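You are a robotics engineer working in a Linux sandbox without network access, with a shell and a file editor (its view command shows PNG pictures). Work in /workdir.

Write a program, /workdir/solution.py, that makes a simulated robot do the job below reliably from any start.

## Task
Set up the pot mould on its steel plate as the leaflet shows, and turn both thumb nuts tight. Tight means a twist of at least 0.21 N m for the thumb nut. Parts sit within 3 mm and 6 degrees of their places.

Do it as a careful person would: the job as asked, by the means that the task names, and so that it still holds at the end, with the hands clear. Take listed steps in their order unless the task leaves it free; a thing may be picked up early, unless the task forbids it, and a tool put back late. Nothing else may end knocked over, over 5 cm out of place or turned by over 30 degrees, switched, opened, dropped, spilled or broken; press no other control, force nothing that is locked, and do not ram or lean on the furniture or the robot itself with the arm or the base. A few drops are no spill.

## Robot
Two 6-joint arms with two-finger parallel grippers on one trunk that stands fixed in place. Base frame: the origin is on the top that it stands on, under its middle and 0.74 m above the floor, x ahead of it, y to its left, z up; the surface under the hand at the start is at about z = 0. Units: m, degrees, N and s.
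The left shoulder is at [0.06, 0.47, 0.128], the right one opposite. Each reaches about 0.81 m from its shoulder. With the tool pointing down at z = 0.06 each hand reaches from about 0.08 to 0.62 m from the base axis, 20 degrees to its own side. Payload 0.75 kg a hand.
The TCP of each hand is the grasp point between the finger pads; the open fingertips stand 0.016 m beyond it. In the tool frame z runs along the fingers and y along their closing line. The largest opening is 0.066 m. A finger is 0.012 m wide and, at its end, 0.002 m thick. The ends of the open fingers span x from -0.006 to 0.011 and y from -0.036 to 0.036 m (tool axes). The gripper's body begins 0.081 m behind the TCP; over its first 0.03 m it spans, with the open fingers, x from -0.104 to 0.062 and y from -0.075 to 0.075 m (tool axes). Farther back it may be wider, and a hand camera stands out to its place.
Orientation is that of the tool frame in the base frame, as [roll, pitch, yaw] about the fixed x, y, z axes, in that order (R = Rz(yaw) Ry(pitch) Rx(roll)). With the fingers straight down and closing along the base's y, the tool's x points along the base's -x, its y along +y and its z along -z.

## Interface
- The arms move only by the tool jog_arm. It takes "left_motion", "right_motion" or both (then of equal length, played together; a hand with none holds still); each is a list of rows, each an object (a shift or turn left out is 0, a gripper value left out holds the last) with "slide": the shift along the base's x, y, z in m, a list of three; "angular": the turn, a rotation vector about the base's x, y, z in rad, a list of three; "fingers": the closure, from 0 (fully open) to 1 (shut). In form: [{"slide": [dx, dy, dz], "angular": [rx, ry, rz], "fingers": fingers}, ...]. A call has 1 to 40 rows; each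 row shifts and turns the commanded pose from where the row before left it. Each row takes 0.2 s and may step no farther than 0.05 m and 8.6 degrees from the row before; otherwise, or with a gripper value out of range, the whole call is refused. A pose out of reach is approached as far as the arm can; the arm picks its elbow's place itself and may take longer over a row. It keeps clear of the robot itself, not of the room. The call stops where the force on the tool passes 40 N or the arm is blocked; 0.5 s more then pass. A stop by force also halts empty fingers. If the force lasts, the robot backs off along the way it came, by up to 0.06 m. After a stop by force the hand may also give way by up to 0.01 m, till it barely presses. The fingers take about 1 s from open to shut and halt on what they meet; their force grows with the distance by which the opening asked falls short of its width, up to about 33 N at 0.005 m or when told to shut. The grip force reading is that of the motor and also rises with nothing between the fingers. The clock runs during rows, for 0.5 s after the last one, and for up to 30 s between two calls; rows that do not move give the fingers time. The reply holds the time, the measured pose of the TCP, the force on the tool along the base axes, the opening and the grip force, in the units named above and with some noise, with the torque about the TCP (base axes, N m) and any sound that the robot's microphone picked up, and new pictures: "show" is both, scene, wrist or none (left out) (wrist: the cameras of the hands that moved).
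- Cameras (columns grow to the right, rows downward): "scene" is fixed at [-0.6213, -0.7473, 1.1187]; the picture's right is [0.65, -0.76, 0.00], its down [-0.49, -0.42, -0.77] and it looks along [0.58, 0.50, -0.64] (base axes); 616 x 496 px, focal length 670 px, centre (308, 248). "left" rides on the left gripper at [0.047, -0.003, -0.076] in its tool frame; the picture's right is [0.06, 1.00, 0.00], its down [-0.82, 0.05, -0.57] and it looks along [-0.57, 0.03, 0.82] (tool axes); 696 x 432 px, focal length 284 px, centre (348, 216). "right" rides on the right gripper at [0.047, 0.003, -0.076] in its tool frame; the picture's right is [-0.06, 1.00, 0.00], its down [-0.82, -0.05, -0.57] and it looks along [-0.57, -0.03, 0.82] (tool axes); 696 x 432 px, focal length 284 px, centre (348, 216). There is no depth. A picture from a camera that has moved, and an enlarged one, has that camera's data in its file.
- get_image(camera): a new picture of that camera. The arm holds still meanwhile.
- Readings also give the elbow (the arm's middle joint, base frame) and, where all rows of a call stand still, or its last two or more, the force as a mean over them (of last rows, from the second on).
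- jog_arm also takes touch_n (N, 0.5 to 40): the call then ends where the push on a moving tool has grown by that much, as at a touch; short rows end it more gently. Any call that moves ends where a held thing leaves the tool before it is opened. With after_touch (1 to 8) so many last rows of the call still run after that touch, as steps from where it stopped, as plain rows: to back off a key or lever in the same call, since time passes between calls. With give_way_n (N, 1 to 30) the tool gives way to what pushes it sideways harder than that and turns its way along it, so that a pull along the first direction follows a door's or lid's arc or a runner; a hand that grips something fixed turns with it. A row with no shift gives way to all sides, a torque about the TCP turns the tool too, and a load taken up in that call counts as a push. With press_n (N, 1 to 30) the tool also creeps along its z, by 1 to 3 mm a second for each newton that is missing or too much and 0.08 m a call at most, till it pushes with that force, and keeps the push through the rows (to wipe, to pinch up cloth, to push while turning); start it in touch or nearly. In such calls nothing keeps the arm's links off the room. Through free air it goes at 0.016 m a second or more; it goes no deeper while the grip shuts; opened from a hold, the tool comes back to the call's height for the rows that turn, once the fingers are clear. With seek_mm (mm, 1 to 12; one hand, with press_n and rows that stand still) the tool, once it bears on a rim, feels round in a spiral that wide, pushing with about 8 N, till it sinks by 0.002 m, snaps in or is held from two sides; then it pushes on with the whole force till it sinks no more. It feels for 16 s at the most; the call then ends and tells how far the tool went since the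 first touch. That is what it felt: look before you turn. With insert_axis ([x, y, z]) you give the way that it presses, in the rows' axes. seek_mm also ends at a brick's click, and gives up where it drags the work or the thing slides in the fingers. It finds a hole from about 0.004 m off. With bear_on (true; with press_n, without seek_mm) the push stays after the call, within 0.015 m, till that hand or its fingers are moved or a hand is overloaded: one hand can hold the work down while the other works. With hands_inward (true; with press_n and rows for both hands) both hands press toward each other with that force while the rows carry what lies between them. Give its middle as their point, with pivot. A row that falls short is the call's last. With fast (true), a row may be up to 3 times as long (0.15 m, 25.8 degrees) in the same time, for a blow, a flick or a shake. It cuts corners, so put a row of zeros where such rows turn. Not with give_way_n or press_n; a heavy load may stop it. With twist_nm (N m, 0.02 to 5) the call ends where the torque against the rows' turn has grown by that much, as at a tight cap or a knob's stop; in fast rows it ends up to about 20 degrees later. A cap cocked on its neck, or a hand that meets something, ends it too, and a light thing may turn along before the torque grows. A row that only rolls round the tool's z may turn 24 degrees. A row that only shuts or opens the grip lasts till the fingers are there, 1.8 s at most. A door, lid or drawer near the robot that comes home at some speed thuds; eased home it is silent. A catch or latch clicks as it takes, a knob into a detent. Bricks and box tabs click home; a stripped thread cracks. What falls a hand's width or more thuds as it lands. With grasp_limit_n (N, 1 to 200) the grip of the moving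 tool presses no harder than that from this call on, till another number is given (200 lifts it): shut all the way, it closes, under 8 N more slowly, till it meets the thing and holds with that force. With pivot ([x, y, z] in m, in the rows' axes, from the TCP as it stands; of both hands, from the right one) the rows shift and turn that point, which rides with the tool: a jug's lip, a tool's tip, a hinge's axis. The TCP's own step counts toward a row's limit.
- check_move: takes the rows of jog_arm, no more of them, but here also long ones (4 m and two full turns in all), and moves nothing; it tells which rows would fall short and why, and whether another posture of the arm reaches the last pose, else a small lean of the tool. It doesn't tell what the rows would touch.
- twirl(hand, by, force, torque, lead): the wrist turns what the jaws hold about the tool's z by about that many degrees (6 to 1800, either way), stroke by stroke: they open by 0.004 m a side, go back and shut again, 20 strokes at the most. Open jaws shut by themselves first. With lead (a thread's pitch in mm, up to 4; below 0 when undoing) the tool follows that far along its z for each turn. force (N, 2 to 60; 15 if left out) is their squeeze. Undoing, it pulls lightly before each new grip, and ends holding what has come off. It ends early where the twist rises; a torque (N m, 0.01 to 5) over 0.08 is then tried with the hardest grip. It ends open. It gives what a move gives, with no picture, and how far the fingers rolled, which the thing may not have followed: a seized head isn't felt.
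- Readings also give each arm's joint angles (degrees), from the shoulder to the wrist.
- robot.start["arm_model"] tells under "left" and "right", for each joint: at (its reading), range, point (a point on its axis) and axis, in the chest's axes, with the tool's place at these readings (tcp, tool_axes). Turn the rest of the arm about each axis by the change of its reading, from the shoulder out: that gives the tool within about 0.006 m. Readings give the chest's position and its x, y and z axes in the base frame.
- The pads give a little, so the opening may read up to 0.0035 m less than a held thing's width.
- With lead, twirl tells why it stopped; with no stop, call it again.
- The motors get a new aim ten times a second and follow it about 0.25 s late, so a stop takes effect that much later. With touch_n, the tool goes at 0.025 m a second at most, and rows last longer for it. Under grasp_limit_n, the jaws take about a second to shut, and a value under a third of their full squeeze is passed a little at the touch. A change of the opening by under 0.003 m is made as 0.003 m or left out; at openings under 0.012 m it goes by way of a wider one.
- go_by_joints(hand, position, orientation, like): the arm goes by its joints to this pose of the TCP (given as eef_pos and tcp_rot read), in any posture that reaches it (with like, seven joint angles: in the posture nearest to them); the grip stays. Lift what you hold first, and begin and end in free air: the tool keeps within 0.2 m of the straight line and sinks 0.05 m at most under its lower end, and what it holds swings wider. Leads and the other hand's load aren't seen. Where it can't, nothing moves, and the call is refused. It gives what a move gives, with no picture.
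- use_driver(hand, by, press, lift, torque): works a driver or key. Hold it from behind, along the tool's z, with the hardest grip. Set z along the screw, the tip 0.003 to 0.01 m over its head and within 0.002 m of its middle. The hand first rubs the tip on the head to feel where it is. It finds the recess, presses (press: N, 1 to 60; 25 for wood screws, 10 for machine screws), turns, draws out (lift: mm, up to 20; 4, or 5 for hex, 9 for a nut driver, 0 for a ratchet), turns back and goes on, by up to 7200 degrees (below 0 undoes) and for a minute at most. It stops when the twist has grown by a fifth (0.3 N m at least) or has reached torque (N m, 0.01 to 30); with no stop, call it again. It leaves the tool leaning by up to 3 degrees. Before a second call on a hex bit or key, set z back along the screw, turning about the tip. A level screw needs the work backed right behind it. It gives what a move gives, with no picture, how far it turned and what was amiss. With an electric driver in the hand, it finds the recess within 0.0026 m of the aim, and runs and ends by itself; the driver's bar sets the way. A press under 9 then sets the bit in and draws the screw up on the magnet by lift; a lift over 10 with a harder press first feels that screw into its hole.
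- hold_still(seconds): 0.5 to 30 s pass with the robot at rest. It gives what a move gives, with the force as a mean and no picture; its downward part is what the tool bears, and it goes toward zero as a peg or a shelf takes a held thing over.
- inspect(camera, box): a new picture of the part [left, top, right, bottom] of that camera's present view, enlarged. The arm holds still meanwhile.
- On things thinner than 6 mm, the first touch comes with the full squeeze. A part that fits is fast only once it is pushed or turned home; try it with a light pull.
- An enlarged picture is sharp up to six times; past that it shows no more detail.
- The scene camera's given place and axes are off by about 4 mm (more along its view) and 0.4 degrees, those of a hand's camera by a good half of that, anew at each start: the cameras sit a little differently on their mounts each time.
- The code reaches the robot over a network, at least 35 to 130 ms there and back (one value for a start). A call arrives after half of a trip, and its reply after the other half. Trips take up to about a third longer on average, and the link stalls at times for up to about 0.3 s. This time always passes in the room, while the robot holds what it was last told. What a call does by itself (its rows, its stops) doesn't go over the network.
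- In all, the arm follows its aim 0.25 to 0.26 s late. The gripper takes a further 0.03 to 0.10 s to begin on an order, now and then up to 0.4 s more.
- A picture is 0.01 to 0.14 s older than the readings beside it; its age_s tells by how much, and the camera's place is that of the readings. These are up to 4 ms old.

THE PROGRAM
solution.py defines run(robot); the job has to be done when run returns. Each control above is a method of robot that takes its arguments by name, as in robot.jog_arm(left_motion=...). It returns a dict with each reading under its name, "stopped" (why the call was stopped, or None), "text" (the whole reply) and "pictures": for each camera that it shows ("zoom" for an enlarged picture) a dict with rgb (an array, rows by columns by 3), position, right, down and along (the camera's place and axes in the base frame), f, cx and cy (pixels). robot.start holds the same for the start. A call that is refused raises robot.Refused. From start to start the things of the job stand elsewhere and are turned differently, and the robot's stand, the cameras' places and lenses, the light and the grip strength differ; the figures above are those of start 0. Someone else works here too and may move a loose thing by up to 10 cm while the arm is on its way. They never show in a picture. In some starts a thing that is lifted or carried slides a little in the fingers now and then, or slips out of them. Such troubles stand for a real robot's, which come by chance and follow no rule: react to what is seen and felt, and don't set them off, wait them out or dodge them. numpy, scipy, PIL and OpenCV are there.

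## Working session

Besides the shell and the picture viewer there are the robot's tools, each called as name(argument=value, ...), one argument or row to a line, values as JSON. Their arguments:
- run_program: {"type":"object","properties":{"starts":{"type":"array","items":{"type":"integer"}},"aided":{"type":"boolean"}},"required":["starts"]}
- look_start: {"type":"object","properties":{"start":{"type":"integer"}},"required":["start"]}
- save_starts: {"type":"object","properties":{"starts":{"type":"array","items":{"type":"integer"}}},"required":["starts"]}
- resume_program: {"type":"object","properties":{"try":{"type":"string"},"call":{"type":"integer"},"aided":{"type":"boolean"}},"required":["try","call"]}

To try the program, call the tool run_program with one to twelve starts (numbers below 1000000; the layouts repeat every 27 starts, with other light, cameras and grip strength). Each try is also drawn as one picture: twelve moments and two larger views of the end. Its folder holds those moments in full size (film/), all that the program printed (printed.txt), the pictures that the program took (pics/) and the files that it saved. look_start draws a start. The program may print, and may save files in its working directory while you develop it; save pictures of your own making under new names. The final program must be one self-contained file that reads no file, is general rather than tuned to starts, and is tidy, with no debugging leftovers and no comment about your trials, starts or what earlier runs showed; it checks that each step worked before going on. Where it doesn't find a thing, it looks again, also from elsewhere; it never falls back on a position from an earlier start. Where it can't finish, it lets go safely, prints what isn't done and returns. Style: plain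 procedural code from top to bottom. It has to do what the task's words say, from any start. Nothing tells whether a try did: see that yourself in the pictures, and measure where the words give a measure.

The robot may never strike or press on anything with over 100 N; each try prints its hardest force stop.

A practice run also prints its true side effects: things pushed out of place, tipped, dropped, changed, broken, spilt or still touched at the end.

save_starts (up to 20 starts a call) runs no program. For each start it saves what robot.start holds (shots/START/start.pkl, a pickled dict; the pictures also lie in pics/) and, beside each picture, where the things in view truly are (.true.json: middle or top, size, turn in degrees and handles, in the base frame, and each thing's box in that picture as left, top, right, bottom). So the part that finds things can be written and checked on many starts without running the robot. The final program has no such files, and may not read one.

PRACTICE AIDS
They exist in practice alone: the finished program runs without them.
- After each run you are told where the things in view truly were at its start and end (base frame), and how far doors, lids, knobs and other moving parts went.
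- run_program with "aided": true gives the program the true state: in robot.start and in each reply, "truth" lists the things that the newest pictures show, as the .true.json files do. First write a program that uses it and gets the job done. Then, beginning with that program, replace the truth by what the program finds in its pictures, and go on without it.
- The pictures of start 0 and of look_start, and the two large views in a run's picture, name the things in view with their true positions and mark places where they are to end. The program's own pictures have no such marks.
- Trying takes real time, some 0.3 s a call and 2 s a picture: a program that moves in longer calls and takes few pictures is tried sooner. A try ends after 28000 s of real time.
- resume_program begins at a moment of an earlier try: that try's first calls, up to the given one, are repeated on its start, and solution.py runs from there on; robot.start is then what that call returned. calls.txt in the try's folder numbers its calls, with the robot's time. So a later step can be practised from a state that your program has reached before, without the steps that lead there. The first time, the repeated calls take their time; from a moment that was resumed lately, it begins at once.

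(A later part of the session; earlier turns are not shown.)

```bash
cd /workdir && cat runs/026_start*/log.txt
```

```text
[35] joint 4 step 0.05 
 moved 0.00 -0.08 -0.05 -0.04 -0.04 -0.04 0.11 0.10 0.10 0.15 0.22 0.31 0.30 0.36 0.33 0.28 0.27 0.36 0.38 0.38 0.47 0.48 0.51 0.54 0.54 0.56 0.55 0.54 0.56 0.47 0.41 0.44 
 others ptp [0.28 0.29 0.38 0.33 0.64 0.2 ]
[60] joint 3 step 0.05 
 moved 0.00 0.00 0.22 0.22 0.21 0.21 0.21 0.21 0.21 0.43 0.43 0.51 0.51 0.51 0.51 0.71 0.71 0.72 0.81 0.65 0.73 0.73 0.73 0.65 0.65 0.65 0.74 0.74 0.74 0.22 0.13 0.13 
 others ptp [0.21 0.26 0.31 0.81 0.43 0.33]
[82] joint 5 step 0.06 
 moved 0.00 0.01 0.02 0.02 0.02 0.02 0.02 0.43 0.43 0.44 0.44 0.44 0.44 0.44 0.44 0.44 0.43 0.43 0.44 0.44 0.44 0.44 0.43 0.43 0.50 0.06 0.06 0.06 
 others ptp [0.05 0.11 0.18 0.14 0.18 0.5 ]
[104] joint 0 step 0.06 
 moved 0.00 0.02 0.02 0.16 0.17 0.19 0.36 0.38 0.49 0.49 0.50 0.66 0.66 0.75 0.76 0.76 0.76 0.75 0.73 0.71 0.65 0.60 0.57 0.52 0.30 0.30 0.29 0.16 
 others ptp [0.76 0.12 0.25 0.16 0.19 0.44]
[126] joint 2 step 0.12 
 moved 0.00 0.13 0.08 0.09 0.16 0.22 0.70 0.97 1.01 1.36 1.38 1.43 1.53 1.67 1.71 1.71 1.71 1.74 1.67 1.61 1.08 1.08 1.04 0.65 0.55 0.48 0.62 0.20 
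 others ptp [0.19 0.11 1.74 0.36 0.54 0.19]
[148] joint 1 step 0.2 
 moved 0.00 0.02 0.02 0.20 0.33 0.63 0.75 0.78 0.95 1.41 1.42 1.45 1.77 1.83 1.81 1.82 1.82 1.84 1.85 1.88 1.83 1.74 1.76 1.79 1.77 1.78 1.71 1.66 
 others ptp [0.13 1.88 0.33 0.33 0.46 0.2 ]
[148] [0.2994, -0.099, 0.1503] [-178.2, 8.2, -159.5] [60.1, 13.6, 0.0, 87.5, -6.9, 73.8, 41.3]
[34] joint 4 step 0.05 
 moved 0.00 0.03 0.04 -0.18 -0.03 -0.07 -0.03 0.05 0.03 -0.03 -0.04 -0.07 0.14 0.29 0.27 0.24 0.22 0.28 0.28 0.26 0.26 0.26 0.26 0.26 0.27 0.28 0.28 0.28 -0.17 -0.18 -0.20 -0.24 
 others ptp [0.12 0.26 0.26 0.15 0.52 0.14]
[59] joint 3 step 0.05 
 moved 0.00 -0.00 -0.00 0.21 0.21 0.21 0.21 0.21 0.21 0.21 0.20 0.20 0.20 0.57 0.57 0.50 0.49 0.49 0.57 0.57 0.57 0.57 0.56 0.56 0.56 0.56 0.56 0.57 0.56 0.05 0.05 0.05 
 others ptp [0.09 0.16 0.21 0.57 0.29 0.16]
[81] joint 5 step 0.06 
 moved 0.00 0.00 0.00 0.00 0.00 0.00 0.00 0.00 0.40 0.40 0.40 0.39 0.40 0.40 0.40 0.52 0.54 0.54 0.43 0.43 0.53 0.53 0.42 0.15 0.15 0.16 0.14 0.14 
 others ptp [0.05 0.08 0.19 0.09 0.16 0.54]
[102] joint 0 step 0.06 
 moved 0.00 0.00 0.00 0.04 0.06 0.06 0.11 0.13 0.25 0.26 0.40 0.40 0.42 0.44 0.48 0.48 0.48 0.48 0.48 0.47 0.47 0.46 0.37 0.38 0.31 0.29 0.19 0.12 
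 others ptp [0.48 0.11 0.19 0.34 0.28 0.5 ]
[124] joint 2 step 0.12 
 moved 0.00 0.04 0.46 0.62 0.77 0.86 0.94 1.09 1.37 1.41 1.57 1.66 1.74 1.82 1.88 1.89 1.90 1.85 1.84 1.50 1.44 1.38 1.07 0.94 0.58 0.59 0.32 0.18 
 others ptp [0.12 0.11 1.9  0.29 0.62 0.16]
[146] joint 1 step 0.2 
 moved 0.00 0.06 -0.01 0.16 0.20 0.57 0.70 0.75 1.05 1.12 1.46 1.57 1.89 2.01 2.11 2.11 2.07 2.12 2.08 2.10 2.07 2.03 2.00 1.98 2.03 1.66 1.64 1.61 
 others ptp [0.08 2.13 0.25 0.19 0.59 0.15]
[146] [0.2985, -0.0991, 0.1507] [-178.6, 8.4, -159.3] [60.1, 13.2, 0.0, 88.0, -6.7, 73.3, 41.1]
```

```bash
cd /workdir; ls; wc -l src/*; cat build.sh; cat src/job.py
```

```text
__pycache__
build.sh
caldims.py
cols.pkl
cols2.pkl
cols3.pkl
dims.pkl
dv.py
ed.py
hands.pkl
lg.sh
mont.py
pics
poses.pkl
runs
shots
solution.py
src
src_bak1
start0
t1.py
t10.py
t11.py
t12.py
t13.py
t14.py
t15.py
t16.py
t17.py
t18.py
t19.py
t2.py
t20.py
t21.py
t22.py
t23.py
t3.py
t4.py
t5.py
t6.py
t7.py
t8.py
t9.py
v
    19 src/aid.py
   156 src/arm.py
    46 src/dev.py
    34 src/dev0.py
    19 src/e1.py
    27 src/e10.py
    20 src/e11.py
    21 src/e12.py
    17 src/e2.py
    31 src/e3.py
    22 src/e4.py
    32 src/e5.py
     6 src/e6.py
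    33 src/e7.py
    21 src/e8.py
     9 src/e9.py
   232 src/find.py
   195 src/fit.py
   141 src/geom.py
    10 src/head.py
   362 src/job.py
    36 src/kin.py
   168 src/plan.py
   161 src/room.py
   181 src/see.py
    89 src/shapes.py
    84 src/survey.py
  2172 total
#!/bin/bash
# build.sh dev|final|eN [runs/NNN_startS call]
cd /workdir/src
ALL="head.py geom.py fit.py shapes.py kin.py arm.py room.py plan.py see.py find.py survey.py job.py"
case $1 in
 dev) cat $ALL dev.py > ../solution.py;;
 final) python3 - $ALL > ../solution.py <<'P'
import sys
print("\n\n\n".join("".join(l for l in open(f) if not l.rstrip().endswith("#DEV")).strip("\n") for f in sys.argv[1:]))
P
 ;;
 *) cat $ALL dev.py $1.py > ../solution.py;;
esac
[ -n "$2" ] && echo "RESUME=('$2',$3)" >> ../solution.py
python3 -m py_compile ../solution.py
# ---------------------------------------------------------------- moving one part

IN_HAND_SPREAD = spread((3, 1, 3), (1, 4, 1))
TIPS = np.array([(-8, 0, 16), (12, 0, 16)]) * MM
# The height over the plate's foot at which each kind first meets the mould on its way down.
ENTRY = {"core": 0.022, "long wall": 0.016, "end wall": 0.072, "collar": 0.072, "bar": 0.102, "pin": 0.086, "nut": 0.102}
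# How nearly each kind has to be lined up for that.
AIM = {"core": 0.001, "long wall": 0.0006, "end wall": 0.0005, "collar": 0.0008, "bar": 0.0007, "pin": 0.0007, "nut": 0.0006}


def hang(thing, parent):
    thing["T"], thing["parent"] = (pose() if parent is None else inv(world(parent))) @ world(thing), parent


def foot_of(part):
    """The ends of the part's foot, in the frame that it hangs on."""
    reach = part["shape"]["corners"][:, 0].max() if part["kind"] not in ("pin", "nut") else 0
    return carry(part["T"], [(-0.85 * reach, 0, 0), (0.85 * reach, 0, 0)])


def post_watcher(arm, part, end, rise, postures):
    """Bring the other hand to where it sees the part's end from the side and is clear of these postures of the arm."""
    watcher = other_arm(arm)
    low, high = part["shape"]["corners"].min(0), part["shape"]["corners"].max(0)
    points = carry(end, [(x, 0, z) for x in (low[0], 0, high[0]) for z in (rise - 0.02, rise, rise + 0.7 * high[2])])
    heading = outward(watcher, end[:3, 3])
    if high[0] > 0.03:
        askew = (heading - yaw_of(end)) % 180 - 90
        heading -= askew - np.clip(askew, -45, 45)
    planned = [body for q in postures for body in arm_bodies(arm, q)]
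    for _ in range(2):
        q = viewpoint(watcher, points, 0.27, 35, heading, standing() + planned + arm_bodies(arm))
        if q is not None and travel(watcher, q):
            return
        make_way(arm, arm_bodies(watcher))
    make_way(watcher, planned)


def take(arm, part, plan):
    """Grip the part and lift it. Tells whether the hand has it."""
    grip, planned_at = plan["T"], world(part)
    reach(arm, plan["up"][-1], FULL_OPENING)
    if not look_at_part(arm, part):
        part["T"] = None
    if not all_in_place(arm):
        return False
    change = gap(planned_at, world(part))
    if np.linalg.norm(change[:3]) > 0.006 or np.linalg.norm(change[3:]) > 0.1:
        return False
    goal = world(part) @ grip
    depth = min(corners_of(part)[:, 2].max() - carry(goal, TIPS)[:, 2].min(), 0.012 * len(plan["up"]) - 0.03)
    top = off_part(goal, 0.012 * (len(plan["up"]) - 1))
    set_fingers(arm, plan["opening"])
    there = (slide(arm, off_part(goal, depth + 0.016), learn=1.0) and settle(arm, off_part(goal, depth + 0.006), TIPS, 0.0007)
             and slide(arm, goal, 0.004))
    log("  at grip", there, fmt(gap(goal, arm["hand"]["T"])))  #DEV
    if there:
        set_fingers(arm, 0)
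    log("  gripped", arm["opening"], fmt(gap(goal, arm["hand"]["T"])))  #DEV
    if not there or abs(arm["opening"] - plan["width"] + 0.001) > 0.004:
        part["barred"] = part.get("barred", []) + [(arm["side"], plan["number"])]
        set_fingers(arm, plan["opening"])
        slide(arm, top)
        return False
    hang(part, arm["hand"])
    part["T"] = nudged(inv(grip), gap(inv(grip), part["T"]) * (1, 0, 1, 0, 1, 0))
    arm["held"] = part
    slide(arm, off_part(goal, 0.015), 0.004)
    slide(arm, top, learn=1.0)
    log("  lifted", arm["opening"], fmt(gap(top, arm["hand"]["T"])))  #DEV
    return True


def lower(arm, goal, beyond=0.0015):
    """Go down to the goal, or that far beyond it, till something holds the hand up. Gives how far above it that is."""
    start = aimed_pose(arm)
    way = gap(start, goal)
    aim, lag = start, arm["hand"]["T"][2, 3] - start[2, 3]
    while (left := arm["hand"]["T"][2, 3] - goal[2, 3]) > -beyond:
        z = aim[2, 3] - np.clip(left / 3, 0.0025, 0.005)
        aim = nudged(start, way * min((start[2, 3] - z) / max(-way[2], 1e-4), 1))
        aim[2, 3] = z
        went = slide(arm, aim, 0.003)
        behind = arm["hand"]["T"][2, 3] - z
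        log("   lower", f"{(z - goal[2, 3]) * 1e3:.1f} lag {lag * 1e3:.1f}", fmt(gap(aim, arm["hand"]["T"])), CELL["reply"][arm["side"] + "_wrist_force"], spy(arm["held"]))  #DEV
        if not went or behind - lag > (0.0042 if left < 0.003 else 0.006):
            break
        lag += np.clip(behind - lag, -0.001, 0.0005)
    return arm["hand"]["T"][2, 3] - goal[2, 3]


def ease_off(arm):
    """Stop pressing down."""
    aim = aimed_pose(arm)
    aim = lifted(aim, max(arm["hand"]["T"][2, 3] - aim[2, 3] - 0.003, 0))
    move(arm, [joints_to(arm, aim)], learn=0.0, turning=False)
    return aim


def let_go(arm, part, opening, rise):
    hang(part, None)
    arm["held"] = None
    start = ease_off(arm)
    set_fingers(arm, opening)
    slide(arm, lifted(start, 0.03), 0.004)
    slide(arm, lifted(start, rise), learn=1.0)


def look_in_hand(arm, part):
    guesses = pose_grid(part["T"], PAD, ranged(8, 1), [0], ranged(10, 1), [0], ranged(14, 1), [0])
    return look_at_work(arm, part, IN_HAND_SPREAD, guesses)


def line_up(arm, part, place, tolerance):
    """Hold the part just at this place, by sight."""
    slide(arm, lifted(place @ inv(part["T"]), 0.01), learn=1.0)
    for attempt in range(4):
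        settle(arm, place @ inv(part["T"]), foot_of(part), tolerance)
        if not look_at_work(arm, part, IN_HAND_SPREAD):
            look_in_hand(arm, part)
        miss = sideways_miss(arm, place @ inv(part["T"]), foot_of(part))
        log("  line up", fmt(gap(place, world(part))), f"miss {miss * 1e3:.2f}")  #DEV
        if miss < tolerance * (1.3 + 0.3 * attempt):
            break


def sits_at(part, place):
    """Whether the part has gone all the way down to this place."""
    off = inv(place) @ world(part)
    aside = np.linalg.norm((carry(off, part["shape"]["middle"]) - part["shape"]["middle"])[:2])
    if part["kind"] == "nut":
        return aside < 0.003 and off[2, 3] < 0.004 and lean_of(off) < 9
    corners = part["shape"]["corners"]
    return aside < 0.0025 and (carry(off, corners) - corners)[:, 2].max() < 0.0026 and lean_of(off) < 4


def levelled(part, place):
    """The part's pose with the height and lean of this place."""
    middle = part["shape"]["middle"]
    T = pose(carry(part["T"], middle), turn((0, 0, gap(place, part["T"])[5])) @ place[:3, :3]) @ pose(-middle)
    return lifted(T, place[2, 3] - T[2, 3])


def put(arm, part, plan):
    """Carry the part to the plan's end and set it there."""
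    end, kind, posted = plan["end"], part["kind"], other_arm(arm)["aim"]
    rise = ENTRY[kind] - end[2, 3] if plan["seated"] else 0.0
    reach(arm, plan["down"][-1])
    if other_arm(arm)["aim"] is not posted:
        post_watcher(arm, part, end, rise, [plan["down"][0]])
    look_in_hand(arm, part)
    for _ in range(4):
        line_up(arm, part, lifted(end, rise + 0.004), AIM[kind] if plan["seated"] else 0.002)
        short = lower(arm, end @ inv(part["T"]))
        log("  short", round(short * 1e3, 1))  #DEV
        ease_off(arm)
        look_in_hand(arm, part)
        log("  held at", fmt(gap(pose(), inv(end) @ world(part))))  #DEV
        if not plan["seated"] or sits_at(part, end):
            break
        slide(arm, lifted(aimed_pose(arm), end[2, 3] + rise + 0.014 - world(part)[2, 3]), 0.004)
        look_in_hand(arm, part)
    let_go(arm, part, plan["free"], 0.012 * (len(plan["down"]) - 1))
    heights = np.arange(0, max(world(part)[2, 3] - end[2, 3], 0) / MM + 3)
    guesses = pose_grid(end, end[:3, 3], ranged(2, 1), ranged(2, 1), heights, [0], [0], ranged(3, 1.5))
    seen = look_at_work(arm, part, spread(2, 2), guesses)
    log("  RESULT", kind, seen, sits_at(part, end), fmt(gap(pose(), inv(end) @ part["T"])), spy(part, True))  #DEV
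    if not seen:
        part["T"] = None
    elif sits_at(part, end) or not plan["seated"]:
        if kind != "nut" or not plan["seated"]:
            part["T"] = levelled(part, end)
        hang(part, CELL["plate"] if plan["seated"] else None)


# ---------------------------------------------------------------- turning a nut

NUT_SEAT, THREAD_PITCH, NUT_OPENING = 0.086, 0.00125, 0.046
NUT_TWIST = 0.36


def hand_on_nut(nut, heading, tilt, height):
    middle = np.r_[world(nut)[:2, 3], height + (16 + 0.02 * abs(tilt)) * MM]
    return pose(middle) @ spin("z", heading) @ spin("y", tilt) @ spin("x", 180) @ pose((0, 0, -PAD[2]))


def plan_strokes(nut):
    """The hand, its tilt and the range of its headings for turning the nut."""
    bodies, gripper, options = standing(nut), gripper_balls(NUT_OPENING), []
    for side, tilt in itertools.product(ARMS, TILTS):
        sweep = []
        for heading in range(0, 720, 5):
            low, high = (reachable(side, hand_on_nut(nut, heading, tilt, NUT_SEAT + rise)) for rise in (0, 0.04))
            usable = low is not None and high is not None and room_at(side, low, gripper, bodies) > 0.002
            if sweep and (not usable or abs(low - sweep[-1][1]).max() > 0.5):
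                span = sweep[-1][0] - sweep[0][0]
                if span >= 50:
                    cost = (tilt / 25) ** 2 + 2 / (span // 45) + np.mean([strain(q) for _, q in sweep])
                    options.append((cost, side, tilt, sweep[0][0], sweep[-1][0]))
                sweep = []
            sweep += [(heading, low)] * usable
    if not options:
        raise Failed("no hand can turn the nut")
    return min(options)[1:]


def tighten(nut):
    """Turn the nut down its stud, stroke by stroke, till the wrist feels it tight."""
    side, tilt, last, first = plan_strokes(nut)
    arm, running = ARMS[side], [0.1]
    log("PLAN tighten", side, tilt, last, first)  #DEV

    def swing(start, stop, height, stride, **stops):
        shares = np.linspace(0, 1, int(abs(stop - start) / 10) + 2)[1:]
        sink = THREAD_PITCH * max(start - stop, 0) / 360
        poses = [hand_on_nut(nut, start + (stop - start) * k, tilt, max(height - sink * k, NUT_SEAT) - 0.001) for k in shares]
        return move(arm, [joints_to(arm, T) for T in poses], stride, 0.0, **stops)

    def flat_at(heading):
        return first - (first - heading) % 45

    above = reachable(side, hand_on_nut(nut, (first + last) / 2, tilt, NUT_SEAT + 0.04))
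    sweep = [reachable(side, hand_on_nut(nut, heading, tilt, NUT_SEAT)) for heading in range(last, first + 1, 5)]
    post_watcher(arm, nut, world(nut), 0, [above] + sweep[::5] + sweep[-1:])
    for _ in range(4):
        if not travel(arm, above, NUT_OPENING) or not look_at_nut(arm, nut):
            raise Failed("the nut can't be seen on its stud")
        height, heading = world(nut)[2, 3], flat_at(yaw_of(world(nut)) + 22.5)
        swing((first + last) / 2, heading, NUT_SEAT + 0.04, 0.03)
        slide(arm, hand_on_nut(nut, heading, tilt, height + 0.03), learn=1.0)
        settle(arm, hand_on_nut(nut, heading, tilt, height + 0.018), TIPS, 0.0007)
        slide(arm, hand_on_nut(nut, heading, tilt, height), 0.004)
        turned, near, tight = 0, False, False
        while not tight and turned < 3000:
            set_fingers(arm, 0)
            width, start = arm["opening"], heading
            if abs(width - GRIPS["nut"][0]["width"] + 0.001) > 0.002:
                break
            if near:
                while not tight and heading - 2 >= max(last, start - 40):
                    swing(heading, heading - 2, height, 0.012)
                    heading -= 2
                    tight = -arm["twist"] > np.median(running) + NUT_TWIST or arm["opening"] > width + 0.0004
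                    log("   twist", round(heading), round(-arm["twist"], 2), arm["opening"], fmt(gap(hand_on_nut(nut, heading, tilt, height), arm["hand"]["T"])), spy(nut))  #DEV
                near = False
            else:
                near = not swing(heading, last, height, 0.012, twist_nm=0.15)
                running += [-arm["twist"]] * (not near)
                heading = last + (yaw_of(arm["hand"]["T"]) - last + 10) % 360 - 10
                log("   stroke", round(start), round(heading), near, round(-arm["twist"], 2), arm["opening"], fmt(gap(hand_on_nut(nut, heading, tilt, height), arm["hand"]["T"])), spy(nut))  #DEV
            turned += max(start - heading, 20)
            height = max(height - THREAD_PITCH * (start - heading) / 360, NUT_SEAT)
            set_fingers(arm, NUT_OPENING)
            if not tight:
                swing(heading, flat_at(heading), height, 0.03)
                heading = flat_at(heading)
        set_fingers(arm, NUT_OPENING)
        slide(arm, hand_on_nut(nut, heading, tilt, NUT_SEAT + 0.04), 0.004)
        nut["T"] = inv(CELL["plate"]["T"]) @ flat(*world(nut)[:2, 3], heading - 22.5, height)
        seen = look_at_nut(arm, nut)
        log("  RESULT tighten", tight, seen, fmt(gap(pose(), nut["T"])), spy(nut, True))  #DEV
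        if tight and seen and world(nut)[2, 3] < NUT_SEAT + 0.0012:
            nut["tight"] = True
            return
    raise Failed("a nut doesn't come tight")


def look_at_nut(arm, nut):
    guesses = pose_grid(nut["T"], nut["T"][:3, 3], [0], [0], ranged(8, 1), [0], [0], ranged(21, 3))
    return look_at_work(arm, nut, spread((0.5, 0.5, 2), (1, 1, 4)), guesses)


# ---------------------------------------------------------------- the job

ORDER = ("core", "long wall", "end wall", "collar", "bar", "pin", "nut")
SEATS = {"core": [flat(0, 0, yaw, 0.01) for yaw in (0, 180)],
         "long wall": [spin("z", yaw) @ flat(0, -0.0462, 0, 0.01) for yaw in (0, 180)],
         "collar": [flat(0, 0, yaw, 0.0395) for yaw in (0, 180)],
         "bar": [flat(0, 0, yaw, 0.072) for yaw in (0, 180)],
         "pin": [flat(x, 0, yaw, 0.0435) for x in (-0.026, 0.026) for yaw in range(0, 360, 30)],
         "nut": [flat(x, 0, yaw, 0.094) for x in (-0.108, 0.108) for yaw in range(0, 360, 45)]}


def seated(kind):
    return [thing for thing in THINGS if thing["kind"] == kind and thing["parent"] is CELL["plate"]]


def groove_seats():
    """The end walls' places between the grooves of the long walls, as these stand."""
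    grooves = np.array([sorted(carry(wall["T"], [(-0.066, 0.004, 0.0), (0.066, 0.004, 0.0)]).tolist())
                        for wall in seated("long wall")])
    return [flat(*(a + b)[:2] / 2, np.degrees(np.arctan2(*(b - a)[1::-1])) + yaw, 0.01)
            for a, b in zip(*grooves) for yaw in (0, 180)]


def seats_for(kind):
    """The free seats for this kind, in the base frame."""
    seats = groove_seats() if kind == "end wall" else SEATS[kind]
    return [CELL["plate"]["T"] @ seat for seat in seats
            if all(np.linalg.norm(gap(seat, thing["T"])[:2]) > 0.02 for thing in seated(kind))]


def install(parts):
    """Make the next move that brings one of these parts to its seat."""
    kind = parts[0]["kind"]
    plans = [(plan_move(part, seats_for(kind)), part) for part in parts]
    plans = [(plan, part) for plan, part in plans if plan]
    if not plans:
        raise Failed(f"no hand can bring the {kind} to its seat")
    plan, part = min(plans, key=lambda pair: pair[0]["cost"])
    arm = ARMS[plan["side"]]
    log("PLAN", kind, plan["side"], "seated" if plan["seated"] else "transfer", f"tilt {180 - lean_of(plan['T']):.0f} cost {plan['cost']:.1f}", world(part)[:3, 3].round(3), plan["end"][:3, 3].round(3))  #DEV
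    rise = ENTRY[kind] - plan["end"][2, 3] if plan["seated"] else 0
    post_watcher(arm, part, plan["end"], rise, [plan[way][k] for way in ("up", "down") for k in (0, -1)])
    if take(arm, part, plan):
        put(arm, part, plan)


def assemble():
    for _ in range(70):
        checkpoint()  #DEV
        if any(thing["T"] is None for thing in THINGS):
            survey()
        loose = [thing for kind in ORDER for thing in THINGS if thing["kind"] == kind and thing["parent"] is None]
        slack = [thing for thing in THINGS if thing["kind"] == "nut" and thing["parent"] and not thing.get("tight")]
        try:
            if slack:
                tighten(slack[0])
            elif loose:
                install([thing for thing in loose if thing["kind"] == loose[0]["kind"]])
            else:
                return
        except Dropped as drop:
            arm = drop.args[0]
            log("DROP", arm["held"]["kind"], world(arm["held"])[:3, 3].round(3))  #DEV
            arm["held"].update(T=None, parent=None)
            arm["held"] = None
    raise Failed("the parts don't stay in their seats")


def run(robot):
    start = robot.start
    THINGS[:] = [dict(node(None, SHAPES[kind]), kind=kind) for kind in KINDS]
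    CELL.update({"robot": robot, "fixtures": node(pose(), FIXTURES), "plate": THINGS[0], "sightings": [],
                 "floor": OVER_ALL, "back limit": 0.9})
    ARMS.update({side: new_arm(side, start) for side in SHOULDER})
    cameras = {"scene": node(camera_pose(start["pictures"]["scene"])), **{side: ARMS[side]["camera"] for side in ARMS}}
    CELL["lenses"] = {name: make_view(start["pictures"][name], cameras[name]) for name in cameras}
    try:
        views = first_look()
        for arm in ARMS.values():
            make_way(other_arm(arm), arm_bodies(arm))
            views += calibrate(arm)
        log("calibrated", CELL["misfit"], CELL["plate"]["T"][:3, 3].round(4), yaw_of(CELL["plate"]["T"]), [np.degrees(a["errors"][:6]).round(1) for a in ARMS.values()])  #DEV
        fit_thing(views, THINGS[1], 24, loose=True)
        CELL["back limit"] = corners_of(THINGS[1])[:, 0].max()
        del views
        survey(3)
        assemble()
    except Failed as trouble:
        print("Not done:", trouble)
        log("FAILED", trouble)  #DEV
```

```bash
cd /workdir; cat src/arm.py
```

```text
# ---------------------------------------------------------------- the arms' state and plain moves
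# An arm's "q" are its true joints: those that it reads plus the errors found by sight. Its "trim"
# is what the last look showed the hand to be off from there.

FRICTION = np.radians([0.1, 0.73, 0.35, 0.03, 0.05, 0.1])
FULL_OPENING = 0.066
ARMS, THINGS, CELL = {}, [], {}


class Failed(Exception):
    """The job can't be finished."""


class Dropped(Exception):
    """A part has left the fingers."""


def read_pose(reply, side):
    angles = Rotation.from_euler("xyz", reply[side + "_tcp_rot"], degrees=True)
    return pose(reply[side + "_eef_pos"], angles.as_matrix())


def new_arm(side, start):
    hand, read = node(pose(), HAND_SHAPE), read_pose(start, side)
    mount = inv(read) @ camera_pose(start["pictures"][side])
    joints = joints_for(side, read)
    arm = {"side": side, "hand": hand, "given mount": mount, "camera": node(mount, None, hand),
           "fingers": {s: node(pose(), FINGERS[s], hand) for s in FINGERS}, "held": None,
           "opening": FULL_OPENING, "errors": np.zeros(12), "trim": pose(),
           "read": joints, "command": joints, "aim": joints, "way": np.ones(6), "bias": np.zeros(6)}
    update_arm(arm, read)
    return arm


def other_arm(arm):
    return ARMS["right" if arm["side"] == "left" else "left"]


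def true_pose(side, read, errors):
    return tool_pose(side, read + errors[:6]) @ nudged(pose(), errors[6:])


def update_arm(arm, read=None):
    joints = None if read is None else joints_for(arm["side"], read)
    if joints is not None:
        arm["read"] = joints
    arm["q"] = arm["read"] + arm["errors"][:6]
    arm["hand"]["T"] = arm["trim"] @ true_pose(arm["side"], arm["read"], arm["errors"])
    for s, finger in arm["fingers"].items():
        finger["T"] = pose((0, s * arm["opening"] / 2, 0))


def keep_trim(arm):
    """Go on from the pose at which the hand was just seen."""
    arm["trim"] = arm["hand"]["T"] @ inv(true_pose(arm["side"], arm["read"], arm["errors"]))


def joints_to(arm, T):
    """The true joints that bring the hand to this pose."""
    q = joints_for(arm["side"], inv(arm["trim"]) @ T @ inv(nudged(pose(), arm["errors"][6:])))
    if q is None:
        raise Failed("a pose is out of reach")
    return q


def take_reply(reply):
    for side, arm in ARMS.items():
        arm["opening"] = reply[side + "_gripper_width"]
        update_arm(arm, read_pose(reply, side))
        arm["twist"] = read_pose(reply, side)[:3, 2] @ reply[side + "_torque"]
    CELL["time"] = reply["time_s"]  #DEV
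    CELL["reply"] = reply  #DEV


def rows_between(side, a, b, stride):
    count = 1
    while True:
        poses = [tool_pose(side, a + (b - a) * k / count) for k in range(count + 1)]
        steps = np.array([gap(A, B) for A, B in zip(poses, poses[1:])])
        excess = max(np.linalg.norm(steps[:, :3], axis=1).max() / stride,
                     np.linalg.norm(steps[:, 3:], axis=1).max() / min(0.14, 0.03 + 5 * stride))
        if excess <= 1:
            return [{"slide": step[:3].tolist(), "angular": step[3:].tolist()} for step in steps]
        count = max(count + 1, int(count * excess))


def move(arm, waypoints, stride=0.03, learn=1.0, opening=None, turning=True, **stops):
    """Lead the arm through these joints, making up for friction and sag. Tells whether it went all the way.

    learn is the part of the remaining error that later moves take for sag. Without turning, friction
    is made up for as in the last move, so that the joints only ease off."""
    side, rows = arm["side"], []
    for q in waypoints:
        aim = q - arm["errors"][:6]
        arm["way"] = np.where((abs(aim - arm["aim"]) > 4e-4) & turning, np.sign(aim - arm["aim"]), arm["way"])
        command = aim + arm["bias"] + FRICTION * arm["way"]
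        rows += rows_between(side, arm["command"], command, stride)
        arm["aim"], arm["command"] = aim, command
    if opening is not None:
        rows[0]["fingers"] = float(np.clip(1 - opening / FULL_OPENING, 0, 1))
    rows.append({})
    for first in range(0, len(rows), 40):
        reply = CELL["robot"].jog_arm(**{side + "_motion": rows[first:first + 40]}, **stops)
        take_reply(reply)
        log_move(arm, rows, reply)  #DEV
        if reply["stopped"] or "out of reach" in reply["text"]:
            arm["aim"] = arm["command"] = arm["read"]
            if arm["held"]:
                set_fingers(arm, 0)
            return False
    if arm["held"] and arm["opening"] < 0.003:
        raise Dropped(arm)
    arm["bias"] = arm["bias"] + learn * np.clip(arm["aim"] - arm["read"], -0.04, 0.04)
    return True


def aimed_pose(arm):
    return arm["trim"] @ true_pose(arm["side"], arm["aim"], arm["errors"])


def slide(arm, goal, stride=0.01, learn=0.0):
    """Move the hand in a straight line."""
    start = aimed_pose(arm)
    d = gap(start, goal)
    count = int(max(np.linalg.norm(d[:3]), 0.15 * np.linalg.norm(d[3:])) / stride) + 1
    shares = np.r_[0.25, 1:count + 1] / count
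    return move(arm, [joints_to(arm, nudged(start, d * share)) for share in shares], 2 * stride, learn)


def sideways_miss(arm, goal, points):
    """How far these points of the tool frame lie beside their places at the goal."""
    return np.linalg.norm((carry(arm["hand"]["T"], points) - carry(goal, points))[:, :2], axis=1).max()


def settle(arm, goal, points, tolerance):
    """Come down on the goal with every joint sliding, again and again, till the points are over their places.

    Tells whether the arm could move freely."""
    q, above = joints_to(arm, goal), joints_to(arm, lifted(goal, 0.01))
    run_up = above - np.where(q >= above - 4e-4, 1, -1) * np.radians(0.55)
    for attempt in range(7):
        if not move(arm, [run_up, run_up, above, above, (above + q) / 2, q], 0.008, 0.7 if attempt else 1.0):
            return False
        miss = max(sideways_miss(arm, goal, points), abs(gap(arm["hand"]["T"], goal)[2]) / 3)
        log("   settle", fmt(gap(goal, arm["hand"]["T"])), f"miss {miss * 1e3:.2f}")  #DEV
        if miss < tolerance * (1 + 0.15 * attempt):
            break
    return True


def set_fingers(arm, opening):
    row = {"fingers": float(np.clip(1 - opening / FULL_OPENING, 0, 1))}
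    take_reply(CELL["robot"].jog_arm(**{arm["side"] + "_motion": [row, {}, {}]}))
    log_move(arm, [row], CELL["reply"])  #DEV
    if arm["held"] and arm["opening"] < 0.003:
        raise Dropped(arm)
```

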